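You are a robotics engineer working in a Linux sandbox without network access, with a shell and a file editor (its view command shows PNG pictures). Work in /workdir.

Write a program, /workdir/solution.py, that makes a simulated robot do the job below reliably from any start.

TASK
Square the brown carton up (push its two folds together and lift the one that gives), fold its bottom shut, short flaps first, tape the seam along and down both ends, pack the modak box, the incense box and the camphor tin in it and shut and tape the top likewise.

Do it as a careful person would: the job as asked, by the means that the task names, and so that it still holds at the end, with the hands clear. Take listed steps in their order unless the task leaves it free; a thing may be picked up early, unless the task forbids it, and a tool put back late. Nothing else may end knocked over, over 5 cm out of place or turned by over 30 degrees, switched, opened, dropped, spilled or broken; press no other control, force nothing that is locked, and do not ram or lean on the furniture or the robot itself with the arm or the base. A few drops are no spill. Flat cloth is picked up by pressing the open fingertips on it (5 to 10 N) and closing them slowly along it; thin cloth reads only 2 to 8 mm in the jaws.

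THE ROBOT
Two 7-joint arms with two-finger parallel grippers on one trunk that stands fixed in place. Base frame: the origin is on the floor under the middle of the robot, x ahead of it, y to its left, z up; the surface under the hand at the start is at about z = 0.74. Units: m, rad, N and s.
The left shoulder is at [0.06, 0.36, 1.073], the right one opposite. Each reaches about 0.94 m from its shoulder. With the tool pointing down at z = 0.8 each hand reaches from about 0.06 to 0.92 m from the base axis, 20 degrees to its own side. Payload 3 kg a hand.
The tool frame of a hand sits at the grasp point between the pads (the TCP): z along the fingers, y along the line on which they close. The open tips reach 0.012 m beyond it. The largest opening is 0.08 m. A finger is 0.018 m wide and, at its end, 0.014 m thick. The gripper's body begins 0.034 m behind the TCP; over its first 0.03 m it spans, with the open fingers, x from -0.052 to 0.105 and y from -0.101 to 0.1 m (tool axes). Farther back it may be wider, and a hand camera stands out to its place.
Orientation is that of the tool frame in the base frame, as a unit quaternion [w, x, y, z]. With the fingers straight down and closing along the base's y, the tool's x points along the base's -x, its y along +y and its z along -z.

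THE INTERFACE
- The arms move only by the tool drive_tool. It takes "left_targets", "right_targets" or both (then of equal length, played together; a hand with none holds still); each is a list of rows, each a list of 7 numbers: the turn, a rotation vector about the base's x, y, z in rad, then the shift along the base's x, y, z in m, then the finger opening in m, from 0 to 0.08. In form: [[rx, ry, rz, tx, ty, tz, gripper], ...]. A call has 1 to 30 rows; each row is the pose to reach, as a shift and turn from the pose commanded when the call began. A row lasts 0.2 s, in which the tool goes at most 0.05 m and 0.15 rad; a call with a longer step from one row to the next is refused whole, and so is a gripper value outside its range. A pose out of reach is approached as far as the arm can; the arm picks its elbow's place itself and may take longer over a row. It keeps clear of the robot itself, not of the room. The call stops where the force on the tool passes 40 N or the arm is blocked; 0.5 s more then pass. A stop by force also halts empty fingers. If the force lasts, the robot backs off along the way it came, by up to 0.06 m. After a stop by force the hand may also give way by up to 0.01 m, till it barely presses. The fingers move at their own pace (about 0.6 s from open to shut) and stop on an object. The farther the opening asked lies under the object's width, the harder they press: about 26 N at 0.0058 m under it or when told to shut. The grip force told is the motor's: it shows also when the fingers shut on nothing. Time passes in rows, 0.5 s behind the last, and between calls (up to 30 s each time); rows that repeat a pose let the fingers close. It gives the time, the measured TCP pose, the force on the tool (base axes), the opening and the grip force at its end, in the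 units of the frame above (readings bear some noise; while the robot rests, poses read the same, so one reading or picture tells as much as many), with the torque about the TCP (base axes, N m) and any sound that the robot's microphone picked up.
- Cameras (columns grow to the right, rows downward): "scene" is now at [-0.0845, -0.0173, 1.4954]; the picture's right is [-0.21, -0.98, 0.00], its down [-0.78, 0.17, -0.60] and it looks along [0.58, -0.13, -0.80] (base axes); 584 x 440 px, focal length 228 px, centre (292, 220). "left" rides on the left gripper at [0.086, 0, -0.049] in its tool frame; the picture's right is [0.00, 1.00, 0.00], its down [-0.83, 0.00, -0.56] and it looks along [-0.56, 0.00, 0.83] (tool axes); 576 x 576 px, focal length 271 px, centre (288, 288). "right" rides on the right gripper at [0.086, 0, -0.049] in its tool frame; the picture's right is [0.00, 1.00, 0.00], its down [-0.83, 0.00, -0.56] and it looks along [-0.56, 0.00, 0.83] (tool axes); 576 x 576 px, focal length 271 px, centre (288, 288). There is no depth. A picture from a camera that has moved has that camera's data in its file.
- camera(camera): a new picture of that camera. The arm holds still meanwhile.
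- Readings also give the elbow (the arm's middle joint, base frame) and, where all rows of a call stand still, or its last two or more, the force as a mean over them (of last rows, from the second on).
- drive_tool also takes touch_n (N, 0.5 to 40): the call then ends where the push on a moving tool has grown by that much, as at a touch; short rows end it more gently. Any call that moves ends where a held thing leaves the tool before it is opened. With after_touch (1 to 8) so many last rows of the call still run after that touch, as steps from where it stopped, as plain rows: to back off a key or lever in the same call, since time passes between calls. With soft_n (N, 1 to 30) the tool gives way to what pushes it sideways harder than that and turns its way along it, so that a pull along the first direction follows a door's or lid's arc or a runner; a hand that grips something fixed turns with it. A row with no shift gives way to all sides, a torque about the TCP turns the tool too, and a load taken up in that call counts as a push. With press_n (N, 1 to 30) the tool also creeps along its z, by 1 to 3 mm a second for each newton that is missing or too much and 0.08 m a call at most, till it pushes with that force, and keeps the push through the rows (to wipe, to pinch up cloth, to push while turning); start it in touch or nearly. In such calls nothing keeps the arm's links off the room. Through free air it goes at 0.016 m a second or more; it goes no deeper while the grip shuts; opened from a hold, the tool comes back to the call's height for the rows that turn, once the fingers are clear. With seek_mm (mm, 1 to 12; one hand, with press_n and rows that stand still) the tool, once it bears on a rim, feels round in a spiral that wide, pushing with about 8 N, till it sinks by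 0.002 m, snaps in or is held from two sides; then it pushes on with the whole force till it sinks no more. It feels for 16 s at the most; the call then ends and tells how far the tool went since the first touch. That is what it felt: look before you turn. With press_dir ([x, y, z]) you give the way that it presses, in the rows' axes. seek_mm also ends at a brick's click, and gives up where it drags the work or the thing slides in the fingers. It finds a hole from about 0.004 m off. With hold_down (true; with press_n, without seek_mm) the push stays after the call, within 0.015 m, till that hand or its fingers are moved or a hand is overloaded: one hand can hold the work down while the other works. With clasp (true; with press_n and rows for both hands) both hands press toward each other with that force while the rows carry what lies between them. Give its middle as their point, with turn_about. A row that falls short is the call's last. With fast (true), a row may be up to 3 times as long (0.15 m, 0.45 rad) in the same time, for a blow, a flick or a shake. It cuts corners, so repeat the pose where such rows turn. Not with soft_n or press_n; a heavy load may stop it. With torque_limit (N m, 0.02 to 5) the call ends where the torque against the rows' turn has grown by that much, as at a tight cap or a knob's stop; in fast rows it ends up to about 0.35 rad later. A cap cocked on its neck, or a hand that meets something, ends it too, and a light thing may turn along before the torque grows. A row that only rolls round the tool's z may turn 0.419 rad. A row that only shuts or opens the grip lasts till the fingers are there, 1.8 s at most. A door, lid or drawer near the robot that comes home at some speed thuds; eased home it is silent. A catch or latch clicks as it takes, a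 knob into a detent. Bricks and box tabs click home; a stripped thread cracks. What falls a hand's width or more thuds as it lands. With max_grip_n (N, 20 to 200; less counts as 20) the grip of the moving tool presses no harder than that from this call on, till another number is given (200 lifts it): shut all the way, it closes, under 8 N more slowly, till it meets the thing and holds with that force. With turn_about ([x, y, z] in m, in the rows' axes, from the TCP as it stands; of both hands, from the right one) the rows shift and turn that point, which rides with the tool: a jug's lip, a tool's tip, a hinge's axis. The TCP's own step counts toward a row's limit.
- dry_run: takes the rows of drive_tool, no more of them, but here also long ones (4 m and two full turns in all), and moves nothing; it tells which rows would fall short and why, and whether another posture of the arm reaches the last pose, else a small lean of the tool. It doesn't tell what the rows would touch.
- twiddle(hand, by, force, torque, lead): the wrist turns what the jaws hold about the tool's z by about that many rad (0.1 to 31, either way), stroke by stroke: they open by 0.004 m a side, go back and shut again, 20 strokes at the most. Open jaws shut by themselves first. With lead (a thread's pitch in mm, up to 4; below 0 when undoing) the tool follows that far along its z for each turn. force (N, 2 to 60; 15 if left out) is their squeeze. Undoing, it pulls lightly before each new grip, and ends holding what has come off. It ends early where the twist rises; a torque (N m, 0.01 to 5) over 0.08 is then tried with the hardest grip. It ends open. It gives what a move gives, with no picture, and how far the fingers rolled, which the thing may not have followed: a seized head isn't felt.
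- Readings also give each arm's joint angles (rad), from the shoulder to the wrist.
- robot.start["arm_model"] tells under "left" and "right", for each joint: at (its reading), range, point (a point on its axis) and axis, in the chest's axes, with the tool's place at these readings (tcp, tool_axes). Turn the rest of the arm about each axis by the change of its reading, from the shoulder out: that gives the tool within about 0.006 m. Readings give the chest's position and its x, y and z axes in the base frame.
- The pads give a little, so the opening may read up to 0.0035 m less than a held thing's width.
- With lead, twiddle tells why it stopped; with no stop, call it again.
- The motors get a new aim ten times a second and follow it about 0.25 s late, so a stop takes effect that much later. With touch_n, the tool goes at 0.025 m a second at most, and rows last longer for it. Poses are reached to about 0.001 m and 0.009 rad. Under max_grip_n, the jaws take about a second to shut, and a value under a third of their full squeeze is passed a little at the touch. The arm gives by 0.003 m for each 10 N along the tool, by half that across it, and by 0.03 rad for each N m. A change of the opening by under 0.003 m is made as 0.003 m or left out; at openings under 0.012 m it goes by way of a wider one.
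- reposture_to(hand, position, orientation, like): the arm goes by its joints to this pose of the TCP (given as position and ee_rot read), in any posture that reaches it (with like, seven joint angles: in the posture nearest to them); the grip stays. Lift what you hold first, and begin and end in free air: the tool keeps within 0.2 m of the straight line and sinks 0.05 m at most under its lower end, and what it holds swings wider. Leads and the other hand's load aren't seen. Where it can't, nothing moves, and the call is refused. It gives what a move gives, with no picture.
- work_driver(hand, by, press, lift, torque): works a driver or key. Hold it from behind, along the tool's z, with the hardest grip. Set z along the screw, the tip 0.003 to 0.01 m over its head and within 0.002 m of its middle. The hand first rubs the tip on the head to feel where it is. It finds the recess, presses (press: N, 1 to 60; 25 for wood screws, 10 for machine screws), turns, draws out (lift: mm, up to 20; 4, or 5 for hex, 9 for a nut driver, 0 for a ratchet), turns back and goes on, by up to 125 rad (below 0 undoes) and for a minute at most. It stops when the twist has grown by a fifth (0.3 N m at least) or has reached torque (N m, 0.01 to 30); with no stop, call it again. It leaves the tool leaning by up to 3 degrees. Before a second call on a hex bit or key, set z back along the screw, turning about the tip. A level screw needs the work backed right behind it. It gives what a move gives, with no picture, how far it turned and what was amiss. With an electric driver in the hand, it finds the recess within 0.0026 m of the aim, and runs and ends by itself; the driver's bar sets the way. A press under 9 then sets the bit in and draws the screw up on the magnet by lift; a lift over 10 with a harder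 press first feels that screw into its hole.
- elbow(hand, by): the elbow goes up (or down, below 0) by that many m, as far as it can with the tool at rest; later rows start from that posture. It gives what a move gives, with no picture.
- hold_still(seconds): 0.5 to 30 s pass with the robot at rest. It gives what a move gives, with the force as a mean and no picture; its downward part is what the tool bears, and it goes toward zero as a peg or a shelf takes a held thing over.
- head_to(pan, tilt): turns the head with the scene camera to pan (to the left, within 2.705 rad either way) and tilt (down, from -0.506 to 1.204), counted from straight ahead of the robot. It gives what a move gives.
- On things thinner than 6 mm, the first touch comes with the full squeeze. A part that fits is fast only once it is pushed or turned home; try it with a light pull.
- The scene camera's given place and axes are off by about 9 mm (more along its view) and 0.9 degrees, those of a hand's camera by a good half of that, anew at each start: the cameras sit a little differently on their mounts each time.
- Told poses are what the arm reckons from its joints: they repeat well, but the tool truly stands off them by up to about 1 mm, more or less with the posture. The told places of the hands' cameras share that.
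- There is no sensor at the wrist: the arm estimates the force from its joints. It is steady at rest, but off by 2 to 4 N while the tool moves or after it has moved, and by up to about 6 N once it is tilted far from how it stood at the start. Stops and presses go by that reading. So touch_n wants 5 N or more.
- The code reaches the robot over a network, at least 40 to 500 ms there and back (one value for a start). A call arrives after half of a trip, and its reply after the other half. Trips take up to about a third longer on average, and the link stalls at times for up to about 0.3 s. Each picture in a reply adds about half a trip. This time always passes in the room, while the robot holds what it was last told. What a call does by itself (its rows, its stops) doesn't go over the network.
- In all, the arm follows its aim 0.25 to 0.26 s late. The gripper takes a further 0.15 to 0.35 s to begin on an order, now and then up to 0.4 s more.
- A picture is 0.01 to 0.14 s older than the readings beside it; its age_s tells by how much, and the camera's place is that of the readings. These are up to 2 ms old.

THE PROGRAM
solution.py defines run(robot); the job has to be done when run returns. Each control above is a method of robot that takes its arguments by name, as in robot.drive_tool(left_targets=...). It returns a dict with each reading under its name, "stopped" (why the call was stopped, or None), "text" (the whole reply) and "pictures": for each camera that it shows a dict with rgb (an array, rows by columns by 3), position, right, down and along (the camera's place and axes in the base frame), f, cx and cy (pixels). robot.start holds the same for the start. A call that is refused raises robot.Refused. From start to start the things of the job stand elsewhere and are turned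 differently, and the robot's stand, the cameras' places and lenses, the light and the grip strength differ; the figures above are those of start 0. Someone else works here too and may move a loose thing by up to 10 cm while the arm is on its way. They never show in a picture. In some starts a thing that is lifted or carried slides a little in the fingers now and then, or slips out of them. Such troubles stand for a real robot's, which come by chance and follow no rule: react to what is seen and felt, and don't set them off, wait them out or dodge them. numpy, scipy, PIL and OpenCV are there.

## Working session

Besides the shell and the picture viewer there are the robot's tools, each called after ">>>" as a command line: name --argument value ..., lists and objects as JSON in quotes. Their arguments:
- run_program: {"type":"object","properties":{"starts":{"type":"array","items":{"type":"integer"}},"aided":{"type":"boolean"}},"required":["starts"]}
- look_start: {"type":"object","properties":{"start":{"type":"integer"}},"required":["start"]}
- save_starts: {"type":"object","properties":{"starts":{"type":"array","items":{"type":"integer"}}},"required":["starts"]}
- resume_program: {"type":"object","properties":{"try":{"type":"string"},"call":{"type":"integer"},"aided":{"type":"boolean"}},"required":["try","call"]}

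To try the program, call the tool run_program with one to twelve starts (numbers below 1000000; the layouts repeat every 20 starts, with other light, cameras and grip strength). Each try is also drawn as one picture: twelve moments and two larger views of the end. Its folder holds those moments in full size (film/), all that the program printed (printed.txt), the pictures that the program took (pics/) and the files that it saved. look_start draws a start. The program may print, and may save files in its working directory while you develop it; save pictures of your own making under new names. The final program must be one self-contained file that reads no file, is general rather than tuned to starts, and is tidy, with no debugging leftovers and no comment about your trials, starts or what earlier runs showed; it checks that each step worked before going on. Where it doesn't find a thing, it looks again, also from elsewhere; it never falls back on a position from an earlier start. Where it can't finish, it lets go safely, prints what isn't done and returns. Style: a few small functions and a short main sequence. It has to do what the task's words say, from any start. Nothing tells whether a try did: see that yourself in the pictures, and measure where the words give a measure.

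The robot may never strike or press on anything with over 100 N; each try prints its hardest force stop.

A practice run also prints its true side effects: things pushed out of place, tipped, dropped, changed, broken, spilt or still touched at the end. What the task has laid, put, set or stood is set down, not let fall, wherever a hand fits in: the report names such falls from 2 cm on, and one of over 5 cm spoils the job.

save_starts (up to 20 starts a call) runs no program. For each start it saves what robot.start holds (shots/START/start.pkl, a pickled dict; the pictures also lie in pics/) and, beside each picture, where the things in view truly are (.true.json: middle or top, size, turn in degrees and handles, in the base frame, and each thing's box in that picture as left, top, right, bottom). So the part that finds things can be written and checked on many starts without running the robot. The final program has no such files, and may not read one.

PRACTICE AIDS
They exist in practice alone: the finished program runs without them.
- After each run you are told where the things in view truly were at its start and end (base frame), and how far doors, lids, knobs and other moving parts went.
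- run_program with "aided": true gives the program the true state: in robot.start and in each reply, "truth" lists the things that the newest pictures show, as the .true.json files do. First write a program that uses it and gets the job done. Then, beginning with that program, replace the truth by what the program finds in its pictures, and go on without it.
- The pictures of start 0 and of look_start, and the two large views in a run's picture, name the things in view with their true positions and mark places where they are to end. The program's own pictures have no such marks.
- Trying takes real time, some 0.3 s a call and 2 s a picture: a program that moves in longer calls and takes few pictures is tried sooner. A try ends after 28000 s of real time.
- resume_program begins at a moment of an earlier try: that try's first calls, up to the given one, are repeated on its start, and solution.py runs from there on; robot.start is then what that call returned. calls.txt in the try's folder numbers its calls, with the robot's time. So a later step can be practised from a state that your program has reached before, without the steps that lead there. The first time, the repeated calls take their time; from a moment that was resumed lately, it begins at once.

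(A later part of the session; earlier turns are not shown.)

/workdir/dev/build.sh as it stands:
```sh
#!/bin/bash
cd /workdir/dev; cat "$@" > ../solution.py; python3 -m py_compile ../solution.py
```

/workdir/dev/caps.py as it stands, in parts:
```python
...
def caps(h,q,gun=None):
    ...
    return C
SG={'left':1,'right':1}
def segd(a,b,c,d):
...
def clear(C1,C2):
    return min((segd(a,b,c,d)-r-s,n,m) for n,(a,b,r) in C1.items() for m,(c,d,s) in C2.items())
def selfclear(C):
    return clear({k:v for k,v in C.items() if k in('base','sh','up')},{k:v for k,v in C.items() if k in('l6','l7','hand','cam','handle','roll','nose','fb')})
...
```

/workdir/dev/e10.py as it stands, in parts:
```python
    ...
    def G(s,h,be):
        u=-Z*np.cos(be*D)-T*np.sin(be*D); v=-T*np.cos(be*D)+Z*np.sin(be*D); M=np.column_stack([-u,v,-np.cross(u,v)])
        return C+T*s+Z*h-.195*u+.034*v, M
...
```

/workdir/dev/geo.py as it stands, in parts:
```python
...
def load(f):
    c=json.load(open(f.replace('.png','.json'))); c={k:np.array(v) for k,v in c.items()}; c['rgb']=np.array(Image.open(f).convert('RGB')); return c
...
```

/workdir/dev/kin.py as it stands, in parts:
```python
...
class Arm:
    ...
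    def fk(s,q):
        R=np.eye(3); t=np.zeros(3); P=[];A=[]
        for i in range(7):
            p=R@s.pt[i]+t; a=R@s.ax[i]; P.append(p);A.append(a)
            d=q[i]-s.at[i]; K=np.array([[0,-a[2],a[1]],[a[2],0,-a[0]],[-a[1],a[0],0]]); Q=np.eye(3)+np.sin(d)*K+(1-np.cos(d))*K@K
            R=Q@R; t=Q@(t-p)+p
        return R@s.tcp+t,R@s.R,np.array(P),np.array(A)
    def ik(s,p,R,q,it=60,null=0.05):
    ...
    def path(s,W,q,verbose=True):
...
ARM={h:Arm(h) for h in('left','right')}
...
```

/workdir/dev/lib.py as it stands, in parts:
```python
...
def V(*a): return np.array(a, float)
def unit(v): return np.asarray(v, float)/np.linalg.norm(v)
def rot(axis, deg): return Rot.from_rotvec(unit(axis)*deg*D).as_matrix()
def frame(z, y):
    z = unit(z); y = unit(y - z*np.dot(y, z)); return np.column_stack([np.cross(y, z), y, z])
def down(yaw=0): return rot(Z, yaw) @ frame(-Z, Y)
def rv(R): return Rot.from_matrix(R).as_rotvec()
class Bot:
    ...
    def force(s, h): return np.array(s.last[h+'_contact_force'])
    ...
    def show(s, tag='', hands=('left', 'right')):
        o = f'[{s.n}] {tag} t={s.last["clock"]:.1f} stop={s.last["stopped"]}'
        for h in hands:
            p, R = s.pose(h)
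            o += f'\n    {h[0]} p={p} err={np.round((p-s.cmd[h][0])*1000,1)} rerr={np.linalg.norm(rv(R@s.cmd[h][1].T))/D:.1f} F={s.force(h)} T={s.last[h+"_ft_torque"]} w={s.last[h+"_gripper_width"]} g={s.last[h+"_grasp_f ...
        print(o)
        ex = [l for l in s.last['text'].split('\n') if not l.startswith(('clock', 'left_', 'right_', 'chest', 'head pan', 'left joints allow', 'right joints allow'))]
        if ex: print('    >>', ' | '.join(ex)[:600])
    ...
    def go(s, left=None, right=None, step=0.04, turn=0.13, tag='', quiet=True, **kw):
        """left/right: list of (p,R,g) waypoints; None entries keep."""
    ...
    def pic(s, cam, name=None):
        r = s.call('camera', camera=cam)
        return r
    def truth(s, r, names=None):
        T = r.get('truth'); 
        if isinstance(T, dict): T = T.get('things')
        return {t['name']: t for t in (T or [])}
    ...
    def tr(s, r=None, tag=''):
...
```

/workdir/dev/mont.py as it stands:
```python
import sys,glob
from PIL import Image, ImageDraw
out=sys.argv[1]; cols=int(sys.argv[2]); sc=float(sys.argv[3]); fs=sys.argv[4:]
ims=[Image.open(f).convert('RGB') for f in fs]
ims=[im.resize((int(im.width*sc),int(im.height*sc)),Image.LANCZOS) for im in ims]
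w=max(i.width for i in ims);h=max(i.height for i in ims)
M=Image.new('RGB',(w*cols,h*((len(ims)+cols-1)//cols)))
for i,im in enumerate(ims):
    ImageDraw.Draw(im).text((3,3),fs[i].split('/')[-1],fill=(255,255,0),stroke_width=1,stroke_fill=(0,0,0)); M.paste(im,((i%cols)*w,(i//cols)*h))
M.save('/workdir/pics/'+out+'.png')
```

View /workdir/pics/a.png

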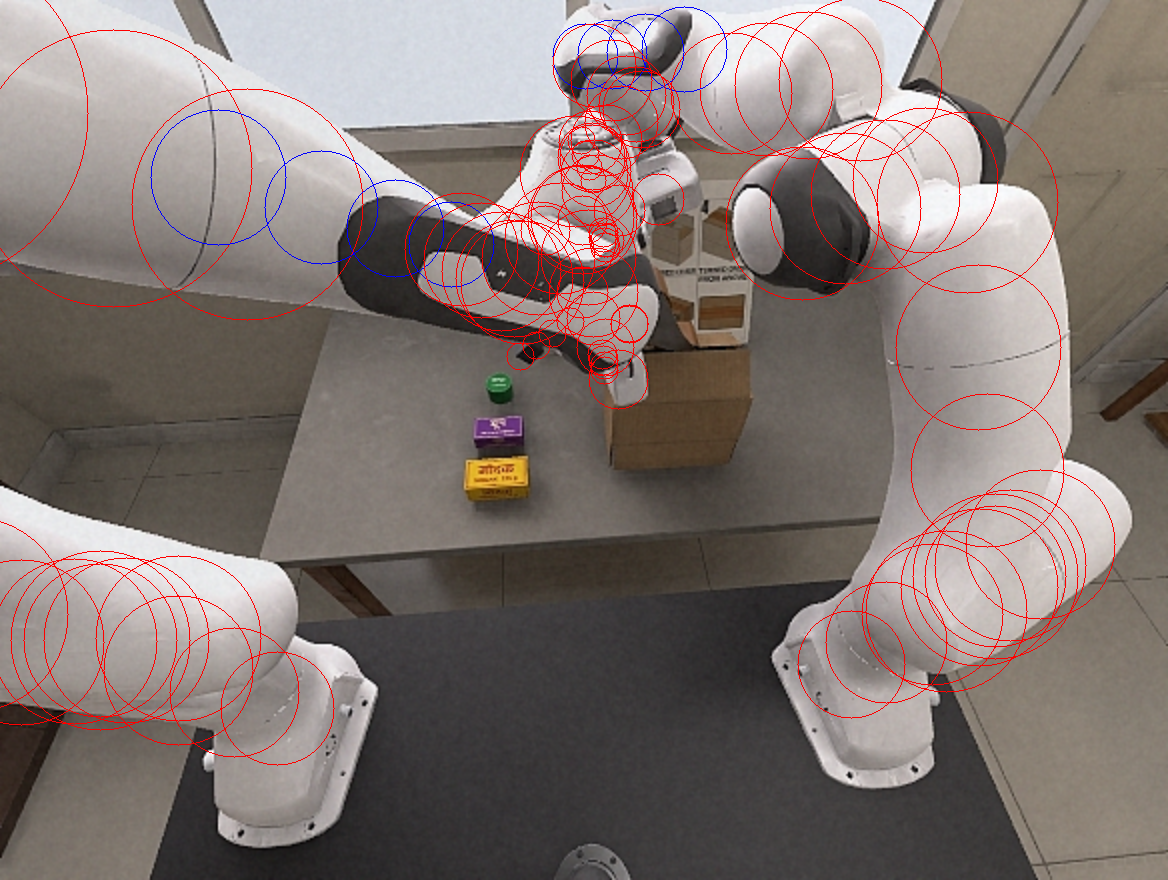

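```bash
cd /workdir/dev; sed -i "s/SG={'left':1,'right':1}/SG={'left':-1,'right':1}/" caps.py; cat > k3.py <<'E'
from caps import *
import sys
qr0=[-0.138,-0.278,-0.199,2.567,-0.072,0.85,-0.283]; ql0=[0.618,-0.241,0.105,2.344,0.028,1.037,0.705]
def leaf(C,x0):  # leaflet: plane leaning back from foot x0, up to z=1.005
    n=unit(V(-.265,0,.193)); best=9
    for k,(a,b,r) in C.items():
        for p in (a,b):
            q=p-V(x0,0,.74); t=np.clip(q@unit(V(.193,0,.265)),0,.328); d=q-t*unit(V(.193,0,.265)); d[1]=0
            best=min(best,np.linalg.norm(d)-r)
    return best
def test(t,Tdeg,c,top,lam=45,verbose=False):
    Rg=rot(Y,-t)@np.diag([-1,1,-1.]); T=rot(Z,Tdeg)@X; w=np.cross(Z,T); C=V(*c,top)
    def P(s,h,be):
        u=-Z*np.cos(be*D)-T*np.sin(be*D); v=-T*np.cos(be*D)+Z*np.sin(be*D); G=np.column_stack([u,v,np.cross(u,v)])
        return C+T*s+Z*h-.196*u+.035*v, G@Rg
    G0=rot(Z,10); W=[(V(.42,-.526,.9),G0@Rg),(V(.42,-.526,1.05),G0@Rg),P(0,.1,0)]
    W+=[P(-.125,-.055,-20),P(-.1,.012,-15),P(-.05,.012,0),P(.1,.012,10),P(.112,-.055,42),P(.112,-.055,25)]
    o=ARM['right'].path(W,qr0,False)[3:]
    z=w*np.sin(lam*D)-Z*np.cos(lam*D); RL=frame(z,T)
    if RL[2,0]<0: RL=frame(z,-T)
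    RL2=RL@rot(Z,180); best=None
    for R in (RL,RL2):
        ol=ARM['left'].path([(V(.45,.05,1.05),down(0)),(C+T*.03+Z*.1,R),(C+T*.03,R),(C-w*.05,R)],ql0,False)[2:]
        cl=[clear(caps('left',ol[i>2][0]),caps('right',o[i][0],Rg.T))for i in range(6)]
        r=(min(x[2] for x in ol),max(x[1] for x in ol),min(cl))
        if best is None: best=[r]
        else: best.append(r)
    sc=min(selfclear(caps('right',q,Rg.T)) for q,_,_ in o); lf=min(leaf(caps('right',q,Rg.T),c[0]+.2) for q,_,_ in o)
    return 'R marg %.2f err %.3f self %.3f leaf %.3f'%(min(x[2] for x in o),max(x[1] for x in o),sc[0],lf)+''.join(' | L marg %.2f err %.3f clr %.3f %s/%s'%(r[0],r[1],*r[2]) for r in best)
if __name__=='__main__':
  for c,top in(((.40,-.10),.909),((.45,-.2),.842),((.53,-.12),.909)):
    for t in (0,25):
      for Td in(-90,-115,-135,-155):
        print(c,t,Td,test(t,Td,c,top))
E
time python3 k3.py
```

```text
(0.4, -0.1) 0 -90 R marg 0.61 err 0.000 self 0.187 leaf 0.075 | L marg 0.71 err 0.000 clr -0.008 hand/nose | L marg 0.00 err 0.055 clr -0.012 hand/nose
(0.4, -0.1) 0 -115 R marg 0.70 err 0.000 self 0.134 leaf 0.019 | L marg 0.00 err 0.218 clr -0.008 hand/nose | L marg 0.00 err 0.055 clr -0.011 hand/nose
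(0.4, -0.1) 0 -135 R marg 0.33 err 0.000 self 0.054 leaf 0.009 | L marg 0.00 err 0.151 clr -0.016 cam/roll | L marg 0.05 err 0.000 clr -0.008 hand/nose
(0.4, -0.1) 0 -155 R marg 0.00 err 0.017 self 0.038 leaf 0.031 | L marg 0.29 err 0.000 clr -0.008 hand/nose | L marg 0.39 err 0.000 clr -0.008 hand/nose
(0.4, -0.1) 25 -90 R marg 0.85 err 0.000 self 0.182 leaf 0.141 | L marg 0.71 err 0.000 clr -0.008 hand/nose | L marg 0.00 err 0.055 clr -0.012 hand/nose
(0.4, -0.1) 25 -115 R marg 0.50 err 0.000 self 0.134 leaf 0.095 | L marg 0.00 err 0.218 clr -0.008 hand/nose | L marg 0.00 err 0.055 clr -0.011 hand/nose
(0.4, -0.1) 25 -135 R marg 0.12 err 0.000 self 0.051 leaf 0.080 | L marg 0.00 err 0.151 clr -0.016 cam/roll | L marg 0.05 err 0.000 clr -0.008 hand/nose
(0.4, -0.1) 25 -155 R marg 0.00 err 0.206 self 0.021 leaf 0.056 | L marg 0.29 err 0.000 clr -0.008 hand/nose | L marg 0.39 err 0.000 clr -0.008 hand/nose
(0.45, -0.2) 0 -90 R marg 0.57 err 0.000 self 0.187 leaf 0.035 | L marg 1.00 err 0.000 clr -0.008 hand/nose | L marg 0.00 err 0.008 clr -0.008 hand/nose
(0.45, -0.2) 0 -115 R marg 0.68 err 0.000 self 0.189 leaf -0.020 | L marg 0.00 err 0.276 clr -0.007 cam/roll | L marg 0.00 err 0.050 clr -0.009 hand/nose
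(0.45, -0.2) 0 -135 R marg 0.60 err 0.000 self 0.110 leaf -0.031 | L marg 0.30 err 0.000 clr -0.008 hand/nose | L marg 0.07 err 0.000 clr -0.008 hand/nose
(0.45, -0.2) 0 -155 R marg 0.26 err 0.000 self 0.053 leaf -0.008 | L marg 0.47 err 0.000 clr -0.008 hand/nose | L marg 0.06 err 0.000 clr -0.008 hand/nose
(0.45, -0.2) 25 -90 R marg 0.88 err 0.000 self 0.188 leaf 0.102 | L marg 1.00 err 0.000 clr -0.008 hand/nose | L marg 0.00 err 0.008 clr -0.008 hand/nose
(0.45, -0.2) 25 -115 R marg 0.75 err 0.000 self 0.187 leaf 0.044 | L marg 0.00 err 0.276 clr -0.007 cam/roll | L marg 0.00 err 0.050 clr -0.009 hand/nose
(0.45, -0.2) 25 -135 R marg 0.37 err 0.000 self 0.110 leaf 0.024 | L marg 0.30 err 0.000 clr -0.008 hand/nose | L marg 0.07 err 0.000 clr -0.008 hand/nose
(0.45, -0.2) 25 -155 R marg 0.00 err 0.003 self 0.043 leaf 0.017 | L marg 0.47 err 0.000 clr -0.008 hand/nose | L marg 0.06 err 0.000 clr -0.008 hand/nose
(0.53, -0.12) 0 -90 R marg 0.16 err 0.054 self 0.148 leaf 0.075 | L marg 0.98 err 0.000 clr -0.050 l7/elb | L marg 0.02 err 0.000 clr -0.050 l7/elb
(0.53, -0.12) 0 -115 R marg 0.00 err 1.340 self 0.117 leaf 0.046 | L marg 0.00 err 0.172 clr -0.097 l6/elb | L marg 0.00 err 0.015 clr -0.053 l7/fa
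(0.53, -0.12) 0 -135 R marg 0.36 err 0.026 self 0.160 leaf 0.030 | L marg 0.47 err 0.000 clr -0.008 hand/nose | L marg 0.11 err 0.000 clr -0.008 hand/nose
(0.53, -0.12) 0 -155 R marg 0.37 err 0.000 self 0.132 leaf 0.031 | L marg 0.69 err 0.000 clr -0.008 hand/nose | L marg 0.23 err 0.000 clr -0.008 hand/nose
(0.53, -0.12) 25 -90 R marg 0.00 err 0.339 self 0.094 leaf 0.040 | L marg 0.98 err 0.000 clr -0.075 l7/elb | L marg 0.02 err 0.000 clr -0.075 l7/elb
(0.53, -0.12) 25 -115 R marg 0.49 err 0.067 self 0.158 leaf 0.123 | L marg 0.00 err 0.172 clr -0.020 hand/nose | L marg 0.00 err 0.015 clr -0.008 hand/nose
(0.53, -0.12) 25 -135 R marg 0.00 err 1.477 self 0.117 leaf 0.093 | L marg 0.47 err 0.000 clr -0.080 l7/fa | L marg 0.11 err 0.000 clr -0.080 l7/fa
(0.53, -0.12) 25 -155 R marg 0.13 err 0.001 self 0.125 leaf 0.057 | L marg 0.69 err 0.000 clr -0.008 hand/nose | L marg 0.23 err 0.000 clr -0.008 hand/nose
real	0m5.951s
user	0m6.115s
sys	0m0.028s
```

```bash
cd /workdir/dev; cat > e10.py <<'E'
def run(robot):
    b = Bot(robot)
    def rep(t): print(t, 'FL', b.force('left'),'FR', b.force('right'),[l[:90] for l in b.last['text'].split('\n') if 'sound' in l or 'heard' in l],end=''); b.tr()
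    C=V(.449,-.183,.907); Q=rot(Z,-2)
    def P(x,y,h,R,g=None): return C+Q@V(x,y,h)-Q@R@V(0,0,.012),Q@R,g   # fingertip
    u0=rot(Z,10)@X; pg=V(.381,-.533,.769)+.04*u0
    RL=frame(V(1,0,-1),-Y)
    if RL[2,0]<0: RL=frame(V(1,0,-1),Y)
    b.go(left=[(V(.4,.2,1.05),down(0),0.),(V(.36,.25,1.05),rot(Z,-90)@down(0)),(V(.36,.25,1.0),Q@RL)],right=[(pg+V(0,0,.2),down(10),.06),(pg+V(0,0,.06),)]); b.go(right=(pg,),step=.015); b.go(right=(None,None,0.)); b.go(right=(pg+V(0,0,.3),))
    T=-Q@Y
    def G(s,h,be):
        u=-Z*np.cos(be*D)-T*np.sin(be*D); v=-T*np.cos(be*D)+Z*np.sin(be*D); M=np.column_stack([-u,v,-np.cross(u,v)])
        return C+T*s+Z*h-.195*u+.034*v, M
    b.go(right=[G(.2,.08,0),G(-.15,.08,-10),G(-.15,-.05,-20)]); b.show()
    if b.go(left=[P(-.15,.1,.06,RL),P(-.1,-.06,.08,RL),P(.035,-.06,.07,RL)]): return
    b.show()
    b.go(left=P(.02,-.06,.025,RL),step=.01); rep('a')
    b.go(left=P(.01,-.06,.003,RL),step=.01); rep('b')
    b.go(left=P(.01,-.06,-.003,RL),step=.01); rep('c'); b.pic('scene'); b.pic('left'); b.pic('right')
E
./build.sh lib.py e10.py; python3 -c "
from lib import *
print(frame(V(1,0,-1),-Y),frame(V(1,0,-1),Y))"
```

```text
[[ 0.7071 -0.      0.7071]
 [ 0.     -1.      0.    ]
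 [ 0.7071  0.     -0.7071]] [[-0.7071  0.      0.7071]
 [ 0.      1.      0.    ]
 [-0.7071  0.     -0.7071]]
```

>>> resume_program --try "020_start15" --call 81 --aided true

```text
start 15: the program ran to its end; ended at 221 s after 7 calls; force stops 0; side effects: tape gun is still touched; picture: runs/022_start15/film.png
truly, at the start (base frame, m): modak box middle [0.37, 0.11, 0.76], turned -90.0 degrees; brown carton inside top [0.417, -0.13, 0.813], turned -90.0 degrees; incense box middle [0.47, 0.11, 0.755], turned -90.0 degrees; camphor tin middle [0.57, 0.11, 0.757], turned -90.0 degrees; carton leaflet middle [0.76, -0.18, 0.873], turned -90.0 degrees; brown carton back top flap middle [0.543, -0.27, 0.751], turned to 0.0 degrees (shut 90.0, open 0.0); brown carton back wall middle [0.46, -0.27, 0.751], turned to 178.0 degrees (shut 90.0, open 0.0); brown carton front top flap middle [0.543, -0.13, 0.742], turned to 0.0 degrees (shut 90.0, open 0.0); red tape gun middle [0.47, -0.5, 0.769], turned 10.0 degrees; brown carton left top flap middle [0.539, -0.1, 0.748], turned to 0.0 degrees (shut 90.0, open 0.0); brown carton back bottom flap middle [0.376, -0.27, 0.751], turned to 0.0 degrees (shut 90.0, open 0.0); brown carton left wall middle [0.46, -0.1, 0.748], turned to 2.0 degrees (shut 90.0, open 0.0); brown carton front bottom flap middle [0.376, -0.13, 0.742], turned to 0.0 degrees (shut 90.0, open 0.0); brown carton left bottom flap middle [0.38, -0.1, 0.748], turned to 0.0 degrees (shut 90.0, open 0.0)
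truly, at the end (base frame, m): brown carton middle [0.378, -0.181, 0.859], turned -92.0 degrees; modak box middle [0.37, 0.11, 0.76], turned -90.0 degrees; brown carton inside top [0.449, -0.183, 0.901], turned -92.0 degrees; red tape gun middle [0.457, 0.063, 0.972], turned -92.0 degrees; brown carton left bottom flap middle [0.452, -0.116, 0.905], turned to 87.3 degrees (shut 90.0, open 0.0); brown carton left wall middle [0.453, -0.081, 0.859], turned to 90.4 degrees (shut 90.0, open 0.0); brown carton front bottom flap middle [0.402, -0.182, 0.933], turned to 43.1 degrees (shut 90.0, open 0.0); brown carton left top flap middle [0.453, -0.08, 0.779], turned to -1.2 degrees (shut 90.0, open 0.0); brown carton back bottom flap middle [0.493, -0.183, 0.929], turned to 52.0 degrees (shut 90.0, open 0.0); brown carton front top flap middle [0.379, -0.181, 0.775], turned to 1.5 degrees (shut 90.0, open 0.0); brown carton back wall middle [0.521, -0.184, 0.859], turned to 89.6 degrees (shut 90.0, open 0.0); brown carton right bottom flap middle [0.447, -0.249, 0.905], turned to 86.5 degrees (shut 90.0, open 0.0); brown carton right wall middle [0.447, -0.284, 0.859], turned to 90.4 degrees (shut 90.0, open 0.0); brown carton back top flap middle [0.521, -0.184, 0.775], turned to 0.5 degrees (shut 90.0, open 0.0); brown carton right top flap middle [0.447, -0.283, 0.779], turned to 1.2 degrees (shut 90.0, open 0.0); carton leaflet middle [0.76, -0.18, 0.873], turned -90.0 degrees
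truly, parts that move: brown carton back top flap turns from 90 (shut) to 0 (open) degrees: 0 at the start, 0 to 0.5 on the way, 0.5 at the end; brown carton back wall turns from 90 (shut) to 0 (open) degrees: 178 at the start, 89.6 to 178 on the way, 89.6 at the end; brown carton front top flap turns from 90 (shut) to 0 (open) degrees: 0 at the start, 0 to 1.5 on the way, 1.5 at the end; brown carton left top flap turns from 90 (shut) to 0 (open) degrees: 0 at the start, -1.2 to 0 on the way, -1.2 at the end; brown carton back bottom flap turns from 90 (shut) to 0 (open) degrees: 0 at the start, 0 to 52 on the way, 52 at the end; brown carton left wall turns from 90 (shut) to 0 (open) degrees: 2 at the start, 2 to 90.4 on the way, 90.4 at the end; brown carton front bottom flap turns from 90 (shut) to 0 (open) degrees: 0 at the start, 0 to 43.1 on the way, 43.1 at the end; brown carton left bottom flap turns from 90 (shut) to 0 (open) degrees: 0 at the start, 0 to 87.3 on the way, 87.3 at the end
[2]  t=205.8 stop=None
    l p=[0.3609 0.2496 1.0154] err=[ 0.9 -0.4 15.4] rerr=32.6 F=[0.3 0.3 0.4] T=[0.02, 0.13, 0.09] w=0.0 g=29.1 q=[ 1.18 -1.17 -0.74  3.03 -1.31  1.18 -1.3 ]
    r p=[ 0.4202 -0.5261  0.829 ] err=[-0.2 -0.   0. ] rerr=0.5 F=[ 0.1  0.5 -2. ] T=[-0.06, -0.01, -0.09] w=0.0595 g=0.1 q=[ 0.23  0.13 -0.61  2.73  0.23  0.31 -0.77]
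    >> left hand out of reach, approached as far as the arm can: row 5 (row 5: the arm would meet the robot's body; short by 0.002 m and 0.07 rad)
[6]  t=218.1 stop=None
    l p=[0.3602 0.2496 1.0163] err=[-0.7  0.   0.9] rerr=0.5 F=[-0.8 -1.3 -0.4] T=[0.17, -0.07, 0.19] w=0.0 g=28.5 q=[ 1.18 -1.17 -0.74  3.03 -1.31  1.18 -1.31]
    r p=[0.458  0.065  1.0283] err=[ 0.3 -0.5 -0.3] rerr=0.4 F=[-2.9  0.8 -4.2] T=[0.01, -0.04, 0.0] w=0.022 g=37.0 q=[ 0.78  1.09 -0.51  0.93  1.32  2.62  1.13]
[7]  t=220.6 stop=None
    l p=[0.3126 0.0175 0.9879] err=[-160.8  261.4    2.4] rerr=9.3 F=[-2.  -0.5  0.6] T=[0.11, 0.09, 0.17] w=0.0 g=28.6 q=[ 1.78 -0.37 -0.66  2.69 -1.28  0.94 -0.96]
    >> left hand out of reach, approached as far as the arm can: row 7 (row 7: the arm would meet the other arm; short by 0.023 m and 0.035 rad)
```

```bash
cd /workdir/dev; cat >> lib.py <<'E'
    def box(s, pic=True):
        """carton centre (xy) and yaw from the truth; yaw 0 = long axis along y"""
        r = s.pic('scene') if pic else s.last
        T = s.truth(r); W = {n.split()[2]: V(*t['centre']) for n, t in T.items() if n.endswith(' wall')}
        if 'brown carton' in T: W['front'] = V(*T['brown carton']['centre'])
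        ds = [(W[a]-W[b], k) for a, b, k in (('left', 'right', 0), ('back', 'front', 90)) if a in W and b in W]
        d, k = ds[0]; a, b = ('left', 'right') if k == 0 else ('back', 'front')
        yaw = (np.arctan2(d[1], d[0])/D-90+k+120) % 180-120
        return (W[a]+W[b])/2, yaw
E
cat > e11.py <<'E'
def run(robot):
    b = Bot(robot)
    def rep(t): print(t, 'FL', b.force('left'),'FR', b.force('right'),end=''); b.tr()
    C=V(.444,-.183,.907); Q=rot(Z,2.4)
    def P(x,y,h,R,g=None): return C+Q@V(x,y,h)-Q@R@V(0,0,.012),Q@R,g   # fingertip
    A=rot(Y,5)@down(0); B=rot(Y,35)@rot(X,10)@down(179); A2=down(-90)
    b.go(left=[(b.cmd['left'][0]+V(0,.02,.1),),P(-.072,.05,.12,A2,.03)],right=[(b.cmd['right'][0]+V(0,-.02,.1),),(V(.5,-.5,1.1),down(60))])
    b.go(left=P(-.072,.0,.045,A2),step=.02); b.go(left=(None,None,0.)); b.go(left=P(-.072,0,.05,A2))
    C=V(.45,-.16,.907); Q=rot(Z,-40)
    b.go(left=P(-.072,0,.05,A2),step=.02,turn=.08); b.go(left=P(-.072,0,.045,A2)); b.go(left=[(None,None,.03)]); b.go(left=[P(-.072,0,.12,A2),P(-.072,.2,.15,A2)])
    c,yaw=b.box(); print(c,yaw); C=V(c[0],c[1],.907); Q=rot(Z,yaw)
    b.go(left=P(-.03,0,.12,A,.08),right=[P(.16,-.1,.14,B)]); b.go(left=P(-.03,0,-.027,A),step=.012); rep('hold')
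    def arc(th,r):
        t=th*D; return .072-r*np.sin(t)+.012*np.cos(t), r*np.cos(t)+.003*np.sin(t)
    yb=-.04
    def to(L): return b.go(right=[P(arc(*a)[0],yb,arc(*a)[1],B) for a in L],step=.01)
    b.go(right=[P(.11,yb,.1,B),P(.10,yb,.055,B)])
    to([(0,.055),(15,.052),(35,.048)]); rep(35)
    b.go(left=P(-.035,0,-.002,A),step=.01)
    to([(45,.045),(60,.04)]); rep(60)
    b.go(left=[P(-.035,.02,.03,A),P(-.035,.05,.09,A),P(-.04,.12,.12,A)]); rep('left off')
    to([(75,.037),(88,.035)]); b.go(right=P(.037,yb,-.005,B),step=.01); rep(88)
    A2=rot(X,-25)@down(-90); y=.05
    b.go(left=[P(-.04,.12,.12,A2),P(-.05,y,.1,A2),P(-.05,y,.055,A2)])
    def arc2(th,r):
        t=th*D; return P(-.072+r*np.sin(t)-.002*np.cos(t)+.04,y,r*np.cos(t)+.003*np.sin(t),A2)
    b.go(left=[arc2(*a) for a in [(0,.055),(15,.051),(30,.046),(45,.04)]],step=.01); rep('45')
    b.go(left=[arc2(*a) for a in [(60,.036),(75,.033),(88,.032),(100,.032)]],step=.01); rep('88')
    b.go(right=[P(.05,yb,.06,B),P(.1,-.2,.2,down(90))]); rep('off')
    b.go(left=[P(0,y,.09,A2),P(-.05,.25,.15,A2)],step=.03); rep('free'); print(b.box())
E
./build.sh lib.py e11.py
```

```text
(no output)
```

>>> resume_program --try "015_start15" --call 62 --aided true

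```text
start 15: the program ran to its end; ended at 207 s after 24 calls; force stops 1, the hardest at 43 N; side effects: none; picture: runs/023_start15/film.png
truly, at the start (base frame, m): modak box middle [0.37, 0.11, 0.76], turned -90.0 degrees; brown carton inside top [0.417, -0.13, 0.813], turned -90.0 degrees; incense box middle [0.47, 0.11, 0.755], turned -90.0 degrees; camphor tin middle [0.57, 0.11, 0.757], turned -90.0 degrees; carton leaflet middle [0.76, -0.18, 0.873], turned -90.0 degrees; brown carton back top flap middle [0.543, -0.27, 0.751], turned to 0.0 degrees (shut 90.0, open 0.0); brown carton back wall middle [0.46, -0.27, 0.751], turned to 178.0 degrees (shut 90.0, open 0.0); brown carton front top flap middle [0.543, -0.13, 0.742], turned to 0.0 degrees (shut 90.0, open 0.0); red tape gun middle [0.47, -0.5, 0.769], turned 10.0 degrees; brown carton left top flap middle [0.539, -0.1, 0.748], turned to 0.0 degrees (shut 90.0, open 0.0); brown carton back bottom flap middle [0.376, -0.27, 0.751], turned to 0.0 degrees (shut 90.0, open 0.0); brown carton left wall middle [0.46, -0.1, 0.748], turned to 2.0 degrees (shut 90.0, open 0.0); brown carton front bottom flap middle [0.376, -0.13, 0.742], turned to 0.0 degrees (shut 90.0, open 0.0); brown carton left bottom flap middle [0.38, -0.1, 0.748], turned to 0.0 degrees (shut 90.0, open 0.0)
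truly, at the end (base frame, m): brown carton middle [0.401, -0.113, 0.859], turned -135.0 degrees; modak box middle [0.37, 0.11, 0.76], turned -90.0 degrees; brown carton inside top [0.452, -0.164, 0.901], turned -135.0 degrees; incense box middle [0.47, 0.11, 0.755], turned -90.0 degrees; camphor tin middle [0.57, 0.11, 0.757], turned -90.0 degrees; brown carton left bottom flap middle [0.499, -0.117, 0.905], turned to 87.1 degrees (shut 90.0, open 0.0); brown carton left wall middle [0.524, -0.092, 0.859], turned to 90.2 degrees (shut 90.0, open 0.0); brown carton right bottom flap middle [0.405, -0.21, 0.905], turned to 86.7 degrees (shut 90.0, open 0.0); brown carton back bottom flap middle [0.483, -0.195, 0.929], turned to 51.6 degrees (shut 90.0, open 0.0); brown carton front bottom flap middle [0.419, -0.132, 0.932], turned to 46.8 degrees (shut 90.0, open 0.0); brown carton right wall middle [0.38, -0.236, 0.859], turned to 90.2 degrees (shut 90.0, open 0.0); brown carton back wall middle [0.503, -0.214, 0.859], turned to 89.8 degrees (shut 90.0, open 0.0); brown carton left top flap middle [0.525, -0.091, 0.779], turned to -1.2 degrees (shut 90.0, open 0.0); brown carton right top flap middle [0.38, -0.235, 0.779], turned to 1.2 degrees (shut 90.0, open 0.0); red tape gun middle [0.47, -0.5, 0.769], turned 10.0 degrees; brown carton front top flap middle [0.402, -0.114, 0.775], turned to 1.6 degrees (shut 90.0, open 0.0)
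truly, parts that move: brown carton back top flap turns from 90 (shut) to 0 (open) degrees: 0 at the start, 0 to 0 on the way, 0 at the end; brown carton back wall turns from 90 (shut) to 0 (open) degrees: 178 at the start, 87.4 to 178 on the way, 89.8 at the end; brown carton front top flap turns from 90 (shut) to 0 (open) degrees: 0 at the start, 0 to 6.1 on the way, 1.6 at the end; brown carton left top flap turns from 90 (shut) to 0 (open) degrees: 0 at the start, -1.3 to 0 on the way, -1.2 at the end; brown carton back bottom flap turns from 90 (shut) to 0 (open) degrees: 0 at the start, -2.9 to 90 on the way, 51.6 at the end; brown carton left wall turns from 90 (shut) to 0 (open) degrees: 2 at the start, 2 to 92.6 on the way, 90.2 at the end; brown carton front bottom flap turns from 90 (shut) to 0 (open) degrees: 0 at the start, -1.5 to 85.6 on the way, 46.8 at the end; brown carton left bottom flap turns from 90 (shut) to 0 (open) degrees: 0 at the start, 0 to 116 on the way, 87.1 at the end
.8  6.3] FR [-1.7  1.   0.6]    TR  fbf=0 rbf=117 lbf=116 bw=93 rw=87 lw=87 bbf=-3 ftf=1 rtf=1 ltf=-1 | carton [0.395, -0.113, 0.859] y-130.0 t90 bwp [0.436, -0.285, 0.859] in [0.45, -0.158, 0.901]
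35 FL [-2.5  0.5  5.3] FR [ 0.2 -3.5  7.6]    TR  bbf=26 fbf=0 rbf=117 lbf=116 bw=93 rw=87 lw=87 ftf=2 rtf=1 ltf=-1 | carton [0.394, -0.112, 0.859] y-130.0 t90 bwp [0.435, -0.284, 0.859] in [0.449, -0.157, 0.901]
60 FL [-3.3  1.4  0.6] FR [ 0.2 -2.3 21.1]    TR  bbf=38 fbf=0 rbf=91 lbf=91 bw=93 rw=87 lw=87 ftf=6 rtf=1 ltf=-1 | carton [0.39, -0.108, 0.859] y-130.0 t90 bwp [0.431, -0.281, 0.859] in [0.445, -0.154, 0.901]
left off FL [-0.6 -0.8 -0.4] FR [-1.5  0.1 10.8]    TR  bbf=44 rbf=88 bw=93 rw=87 lbf=83 fbf=0 lw=87 rtf=1 ftf=5 ltf=-1 | carton [0.39, -0.109, 0.859] y-130.0 t90 bwp [0.431, -0.281, 0.859] in [0.445, -0.154, 0.901]
[18]  t=190.0 stop=stopped in row 1 (right hand): the force on the tool passed its limit at 43 N (the readings are from after the stop); the commanded pose is now the measured one
    r p=[ 0.4592 -0.2238  0.9251] err=[ 4.3 -2.  13.4] rerr=0.5 F=[-0.5  2.4  7.3] T=[-0.15, -0.02, -0.09] w=0.0 g=0.2 q=[ 1.81 -0.26 -1.68  2.47  0.37  0.95 -2.48]
    >> stops so far: 1, the hardest at 43 N | stopped in row 1 (right hand): the force on the tool passed its limit at 43 N (the readings are from after the stop); the commanded pose is now the measured one
88 FL [-1.2  0.9  1.1] FR [-0.5  2.4  7.3]    TR  bbf=87 rbf=90 bw=93 rw=87 lbf=89 fbf=0 lw=87 rtf=1 ftf=1 ltf=-1 | carton [0.395, -0.113, 0.859] y-130.0 t90 bwp [0.436, -0.285, 0.859] in [0.451, -0.159, 0.901]
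45 FL [-5.2  5.5  7.9] FR [ 2.6 -2.7  7. ]    TR  bbf=88 lbf=90 rbf=89 fbf=15 bw=87 rw=93 lw=93 rtf=1 ltf=-1 ftf=1 | carton [0.405, -0.118, 0.859] y-138.0 t90 bwp [0.431, -0.285, 0.859] in [0.453, -0.171, 0.901]
88 FL [ 2.  -1.7 20.9] FR [-1.4  2.1  5.3]    TR  lbf=90 bbf=90 rbf=90 fbf=81 bw=87 lw=93 rw=93 ltf=-1 rtf=1 ftf=2 | carton [0.404, -0.117, 0.859] y-138.0 t90 bwp [0.43, -0.284, 0.859] in [0.452, -0.17, 0.901]
off FL [ 0.7  1.  20.2] FR [-2.3  0.9 -1.3]    TR  lbf=90 fbf=86 bbf=90 lw=93 bw=87 rbf=90 ltf=-1 ftf=2 rw=93 rtf=1 | carton [0.404, -0.116, 0.859] y-138.0 t90 bwp [0.43, -0.284, 0.859] in [0.452, -0.17, 0.901]
free FL [ 0.  -1.2  1.5] FR [-1.7  0.3 -1.5]    TR  lbf=87 lw=90 rbf=87 bbf=52 fbf=47 rw=90 bw=90 ltf=-1 rtf=1 ftf=2 | carton [0.401, -0.113, 0.859] y-135.0 t90 bwp [0.431, -0.284, 0.859] in [0.452, -0.164, 0.901]
(array([ 0.452, -0.164,  0.859]), np.float64(-45.0))
```

```bash
cd /workdir/dev; tail -1 ../runs/023_start15/calls.txt; cat > e10.py <<'E'
def run(robot):
    b = Bot(robot)
    def rep(t): print(t, 'FL', b.force('left'),'FR', b.force('right'),[l[:90] for l in b.last['text'].split('\n') if 'sound' in l or 'heard' in l],end=''); b.tr()
    C=V(.452,-.164,.907); Q=rot(Z,-45)
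    def P(x,y,h,R,g=None): return C+Q@V(x,y,h)-Q@R@V(0,0,.012),Q@R,g   # fingertip
    u0=rot(Z,10)@X; pg=V(.381,-.533,.769)+.04*u0
    RL=frame(V(1,0,-1),-Y)
    b.go(left=[(V(.45,.1,1.1),down(-130),0.),(V(.45,.1,1.1),down(-220)),P(-.15,.1,.12,RL)],right=[(pg+V(0,0,.25),down(10),.06),(pg+V(0,0,.06),)]); b.go(right=(pg,),step=.015); b.go(right=(None,None,0.)); b.go(right=(pg+V(0,0,.3),))
    T=-Q@Y
    def G(s,h,be):
        u=-Z*np.cos(be*D)-T*np.sin(be*D); v=-T*np.cos(be*D)+Z*np.sin(be*D); M=np.column_stack([-u,v,-np.cross(u,v)])
        return C+T*s+Z*h-.195*u+.034*v, M
    b.go(right=[G(.05,.1,0),G(-.14,.08,-10),G(-.14,-.05,-20)]); b.show()
    if b.go(left=[P(-.1,-.06,.09,RL),P(.035,-.06,.07,RL)]): return
    b.show()
    b.go(left=P(.02,-.06,.025,RL),step=.01); rep('a')
    b.go(left=P(.01,-.06,.003,RL),step=.01); rep('b')
    b.go(left=P(.01,-.06,-.003,RL),step=.01); rep('c'); b.pic('scene'); b.pic('left'); b.pic('right')
E
./build.sh lib.py e10.py
```

```text
86 206.5 s camera
```

>>> resume_program --try "023_start15" --call 86 --aided true

```text
start 15: the program ran to its end; ended at 235 s after 12 calls; force stops 1, the hardest at 43 N; side effects: prasad carton back bottom is still touched; prasad carton front bottom is still touched; tape gun is still touched; carton leaflet is still touched; picture: runs/024_start15/film.png
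truly, at the start (base frame, m): modak box middle [0.37, 0.11, 0.76], turned -90.0 degrees; brown carton inside top [0.417, -0.13, 0.813], turned -90.0 degrees; incense box middle [0.47, 0.11, 0.755], turned -90.0 degrees; camphor tin middle [0.57, 0.11, 0.757], turned -90.0 degrees; carton leaflet middle [0.76, -0.18, 0.873], turned -90.0 degrees; brown carton back top flap middle [0.543, -0.27, 0.751], turned to 0.0 degrees (shut 90.0, open 0.0); brown carton back wall middle [0.46, -0.27, 0.751], turned to 178.0 degrees (shut 90.0, open 0.0); brown carton front top flap middle [0.543, -0.13, 0.742], turned to 0.0 degrees (shut 90.0, open 0.0); red tape gun middle [0.47, -0.5, 0.769], turned 10.0 degrees; brown carton left top flap middle [0.539, -0.1, 0.748], turned to 0.0 degrees (shut 90.0, open 0.0); brown carton back bottom flap middle [0.376, -0.27, 0.751], turned to 0.0 degrees (shut 90.0, open 0.0); brown carton left wall middle [0.46, -0.1, 0.748], turned to 2.0 degrees (shut 90.0, open 0.0); brown carton front bottom flap middle [0.376, -0.13, 0.742], turned to 0.0 degrees (shut 90.0, open 0.0); brown carton left bottom flap middle [0.38, -0.1, 0.748], turned to 0.0 degrees (shut 90.0, open 0.0)
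truly, at the end (base frame, m): brown carton middle [0.389, -0.098, 0.859], turned -138.0 degrees; modak box middle [0.37, 0.11, 0.76], turned -90.0 degrees; brown carton inside top [0.437, -0.152, 0.901], turned -138.0 degrees; incense box middle [0.47, 0.11, 0.755], turned -90.0 degrees; brown carton right bottom flap middle [0.387, -0.196, 0.903], turned to 90.0 degrees (shut 90.0, open 0.0); brown carton back bottom flap middle [0.461, -0.179, 0.907], turned to 90.3 degrees (shut 90.0, open 0.0); brown carton right wall middle [0.361, -0.22, 0.859], turned to 90.0 degrees (shut 90.0, open 0.0); red tape gun middle [0.619, 0.003, 0.982], turned -134.0 degrees; brown carton front bottom flap middle [0.411, -0.123, 0.921], turned to 67.5 degrees (shut 90.0, open 0.0); brown carton back wall middle [0.485, -0.205, 0.859], turned to 90.0 degrees (shut 90.0, open 0.0); brown carton left bottom flap middle [0.486, -0.108, 0.903], turned to 90.0 degrees (shut 90.0, open 0.0); brown carton right top flap middle [0.361, -0.219, 0.779], turned to 1.2 degrees (shut 90.0, open 0.0); brown carton left wall middle [0.513, -0.084, 0.859], turned to 90.0 degrees (shut 90.0, open 0.0); brown carton front top flap middle [0.391, -0.1, 0.775], turned to 4.0 degrees (shut 90.0, open 0.0); brown carton left top flap middle [0.514, -0.083, 0.779], turned to -1.2 degrees (shut 90.0, open 0.0); carton leaflet middle [0.761, -0.18, 0.873], turned -90.0 degrees
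truly, parts that move: brown carton back top flap turns from 90 (shut) to 0 (open) degrees: 0 at the start, 0 to 0 on the way, 0 at the end; brown carton back wall turns from 90 (shut) to 0 (open) degrees: 178 at the start, 87.4 to 178 on the way, 90 at the end; brown carton front top flap turns from 90 (shut) to 0 (open) degrees: 0 at the start, 0 to 6.1 on the way, 4 at the end; brown carton left top flap turns from 90 (shut) to 0 (open) degrees: 0 at the start, -1.3 to 0 on the way, -1.2 at the end; brown carton back bottom flap turns from 90 (shut) to 0 (open) degrees: 0 at the start, -2.9 to 90.3 on the way, 90.3 at the end; brown carton left wall turns from 90 (shut) to 0 (open) degrees: 2 at the start, 2 to 92.6 on the way, 90 at the end; brown carton front bottom flap turns from 90 (shut) to 0 (open) degrees: 0 at the start, -1.5 to 85.6 on the way, 67.5 at the end; brown carton left bottom flap turns from 90 (shut) to 0 (open) degrees: 0 at the start, 0 to 116 on the way, 90 at the end
[5]  t=225.2 stop=stopped in row 24 (right hand): the arm was blocked (hand on something outside); the commanded pose is now the measured one
    r p=[0.6205 0.0032 1.0381] err=[-0.2 -1.5  9.5] rerr=1.7 F=[-3.7  2.3 -4.9] T=[0.03, 0.04, -0.03] w=0.022 g=37.2 q=[ 0.39  0.92 -0.24  1.17  1.43  2.12  1.3 ]
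    >> the right wrist leant on something, up to 15 N | stops so far: 2, the hardest at 43 N | stopped in row 24 (right hand): the arm was blocked (hand on something outside); the commanded pose is now the measured one
[5]  t=225.2 stop=stopped in row 24 (right hand): the arm was blocked (hand on something outside); the commanded pose is now the measured one
    l p=[0.4105 0.0184 1.036 ] err=[-0.1 -0.4  0.5] rerr=0.2 F=[-2.8 -1.1  0.5] T=[0.1, -0.2, 0.39] w=0.0 g=27.3 q=[-1.1   1.17  1.82  2.65 -1.87  0.84 -2.03]
    r p=[0.6205 0.0032 1.0381] err=[0. 0. 0.] rerr=0.0 F=[-3.7  2.3 -4.9] T=[0.03, 0.04, -0.03] w=0.022 g=37.2 q=[ 0.39  0.92 -0.24  1.17  1.43  2.12  1.3 ]
    >> the right wrist leant on something, up to 15 N | stops so far: 2, the hardest at 43 N | stopped in row 24 (right hand): the arm was blocked (hand on something outside); the commanded pose is now the measured one
[6]  t=228.0 stop=None
    l p=[ 0.4255 -0.2236  0.9859] err=[-2.8  1.6  0.4] rerr=0.3 F=[-2.2  0.5  0.5] T=[0.0, -0.06, 0.3] w=0.0 g=27.3 q=[-0.19  1.13  1.45  2.01 -2.    0.93 -1.82]
    r p=[0.6203 0.0034 1.0393] err=[-0.2  0.2  1.2] rerr=0.4 F=[-2.5  2.9 -5.5] T=[0.1, 0.15, 0.08] w=0.022 g=37.1 q=[ 0.39  0.92 -0.24  1.17  1.43  2.12  1.3 ]
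    >> the right wrist leant on something, up to 6 N | stops so far: 2, the hardest at 43 N
a FL [ 0.5 -2.2  3.2] FR [-2.3  3.6 -5.8] []    TR  rbf=88 bbf=68 fbf=48 rw=90 bw=90 lbf=88 rtf=1 lw=90 ftf=2 ltf=-1 | carton [0.393, -0.102, 0.859] y-140.0 t90 bwp [0.41, -0.275, 0.859] in [0.44, -0.157, 0.901]
b FL [-0.1 -3.3 12. ] FR [-2.7  3.4 -5.8] []    TR  rbf=90 bbf=90 rw=90 fbf=67 bw=90 lbf=90 rtf=1 lw=90 ftf=4 ltf=-1 | carton [0.389, -0.098, 0.859] y-138.0 t90 bwp [0.409, -0.27, 0.859] in [0.437, -0.152, 0.901]
c FL [ 1.7 -0.8 24.7] FR [-2.4  3.4 -5.7] []    TR  rbf=90 bbf=90 rw=90 fbf=68 bw=90 lbf=90 rtf=1 lw=90 ftf=4 ltf=-1 | carton [0.389, -0.098, 0.859] y-138.0 t90 bwp [0.409, -0.27, 0.859] in [0.437, -0.152, 0.901]
```

```bash
cd /workdir/dev; cat > k4.py <<'E'
from caps import *
def follow(h,W,q,null=0.,wt=None):
    A=ARM[h]; cur=A.fk(q)[:2]; out=[]
    for p,R in W:
        d=rv(R@cur[1].T); k=int(max(1,np.linalg.norm(p-cur[0])/.02,np.linalg.norm(d)/.07))
        for j in range(1,k+1):
            q,e,m=A.ik(cur[0]+(p-cur[0])*j/k,Rot.from_rotvec(d*j/k).as_matrix()@cur[1],q,it=10,null=null)
        cur=(p,R); out.append(q)
    return out
def mk(C,Q):
    T=-Q@Y
    def G(s,h,be):
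        u=-Z*np.cos(be*D)-T*np.sin(be*D); v=-T*np.cos(be*D)+Z*np.sin(be*D); M=np.column_stack([-u,v,-np.cross(u,v)])
        return C+T*s+Z*h-.195*u+.034*v, M
    return G
if __name__=='__main__':
  pg=V(.381,-.533,.769)+.04*rot(Z,10)@X; q0=[0.23,0.13,-0.61,2.73,0.23,0.31,-0.77]
  for null in(0,.005,.02,.05):
    G=mk(V(.449,-.183,.907),rot(Z,-2))
    print(null,follow('right',[(pg,down(10)),(pg+V(0,0,.3),down(10)),G(.2,.08,0),G(-.15,.08,-10),G(-.15,-.05,-20)],q0,null)[-1].round(2),'true [ 0.78  1.09 -0.51  0.93  1.32  2.62  1.13]')
    G=mk(V(.452,-.164,.907),rot(Z,-45))
    print(null,follow('right',[(pg,down(10)),(pg+V(0,0,.3),down(10)),G(.05,.1,0),G(-.14,.08,-10),G(-.14,-.04,-20)],q0,null)[-1].round(2),'true [ 0.39  0.92 -0.24  1.17  1.43  2.12  1.3 ]')
  q=[0.39,0.92,-0.24,1.17,1.43,2.12,1.3]; print(ARM['right'].fk(q)[2]); print({k:(v[0].round(2),v[1].round(2)) for k,v in caps('right',q).items() if k in('fb','l6','l7')})
  import json; print([t for t in json.load(open('/workdir/shots/15/pics/000_scene.true.json')) if 'leaf' in t['name']])
E
python3 k4.py; python3 mont.py a 3 .85 $(ls ../runs/024_start15/pics/*.png | tail -3)
```

```text
0 [ 0.8   1.1  -0.56  0.93  1.37  2.65  1.13] true [ 0.78  1.09 -0.51  0.93  1.32  2.62  1.13]
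0 [ 0.43  0.93 -0.31  1.16  1.49  2.16  1.32] true [ 0.39  0.92 -0.24  1.17  1.43  2.12  1.3 ]
0.005 [ 0.76  1.08 -0.47  0.94  1.3   2.62  1.14] true [ 0.78  1.09 -0.51  0.93  1.32  2.62  1.13]
0.005 [ 0.41  0.93 -0.28  1.16  1.47  2.14  1.33] true [ 0.39  0.92 -0.24  1.17  1.43  2.12  1.3 ]
0.02 [ 0.66  1.05 -0.27  0.95  1.17  2.54  1.17] true [ 0.78  1.09 -0.51  0.93  1.32  2.62  1.13]
0.02 [ 0.37  0.92 -0.2   1.16  1.42  2.11  1.33] true [ 0.39  0.92 -0.24  1.17  1.43  2.12  1.3 ]
0.05 [ 0.55  1.02 -0.04  0.97  1.02  2.47  1.21] true [ 0.78  1.09 -0.51  0.93  1.32  2.62  1.13]
0.05 [ 0.3   0.91 -0.09  1.17  1.35  2.07  1.34] true [ 0.39  0.92 -0.24  1.17  1.43  2.12  1.3 ]
[[ 0.06   -0.3599  1.073 ]
 [ 0.06   -0.3599  1.073 ]
 [ 0.2925 -0.2643  1.2644]
 [ 0.3449 -0.264   1.2007]
 [ 0.715  -0.1945  1.0891]
 [ 0.715  -0.1945  1.0891]
 [ 0.6914 -0.068   1.0378]]
{'fb': (array([ 0.56, -0.19,  1.23]), array([ 0.75, -0.16,  1.16])), 'l6': (array([ 0.71, -0.2 ,  1.08]), array([ 0.74, -0.17,  1.15])), 'l7': (array([ 0.8 , -0.18,  1.04]), array([ 0.71, -0.09,  1.04]))}Traceback (most recent call last):
  File "/workdir/dev/k4.py", line 24, in <module>
    import json; print([t for t in json.load(open('/workdir/shots/15/pics/000_scene.true.json')) if 'leaf' in t['name']])
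                                                                                                              ~^^^^^^^^
TypeError: string indices must be integers, not 'str'
```

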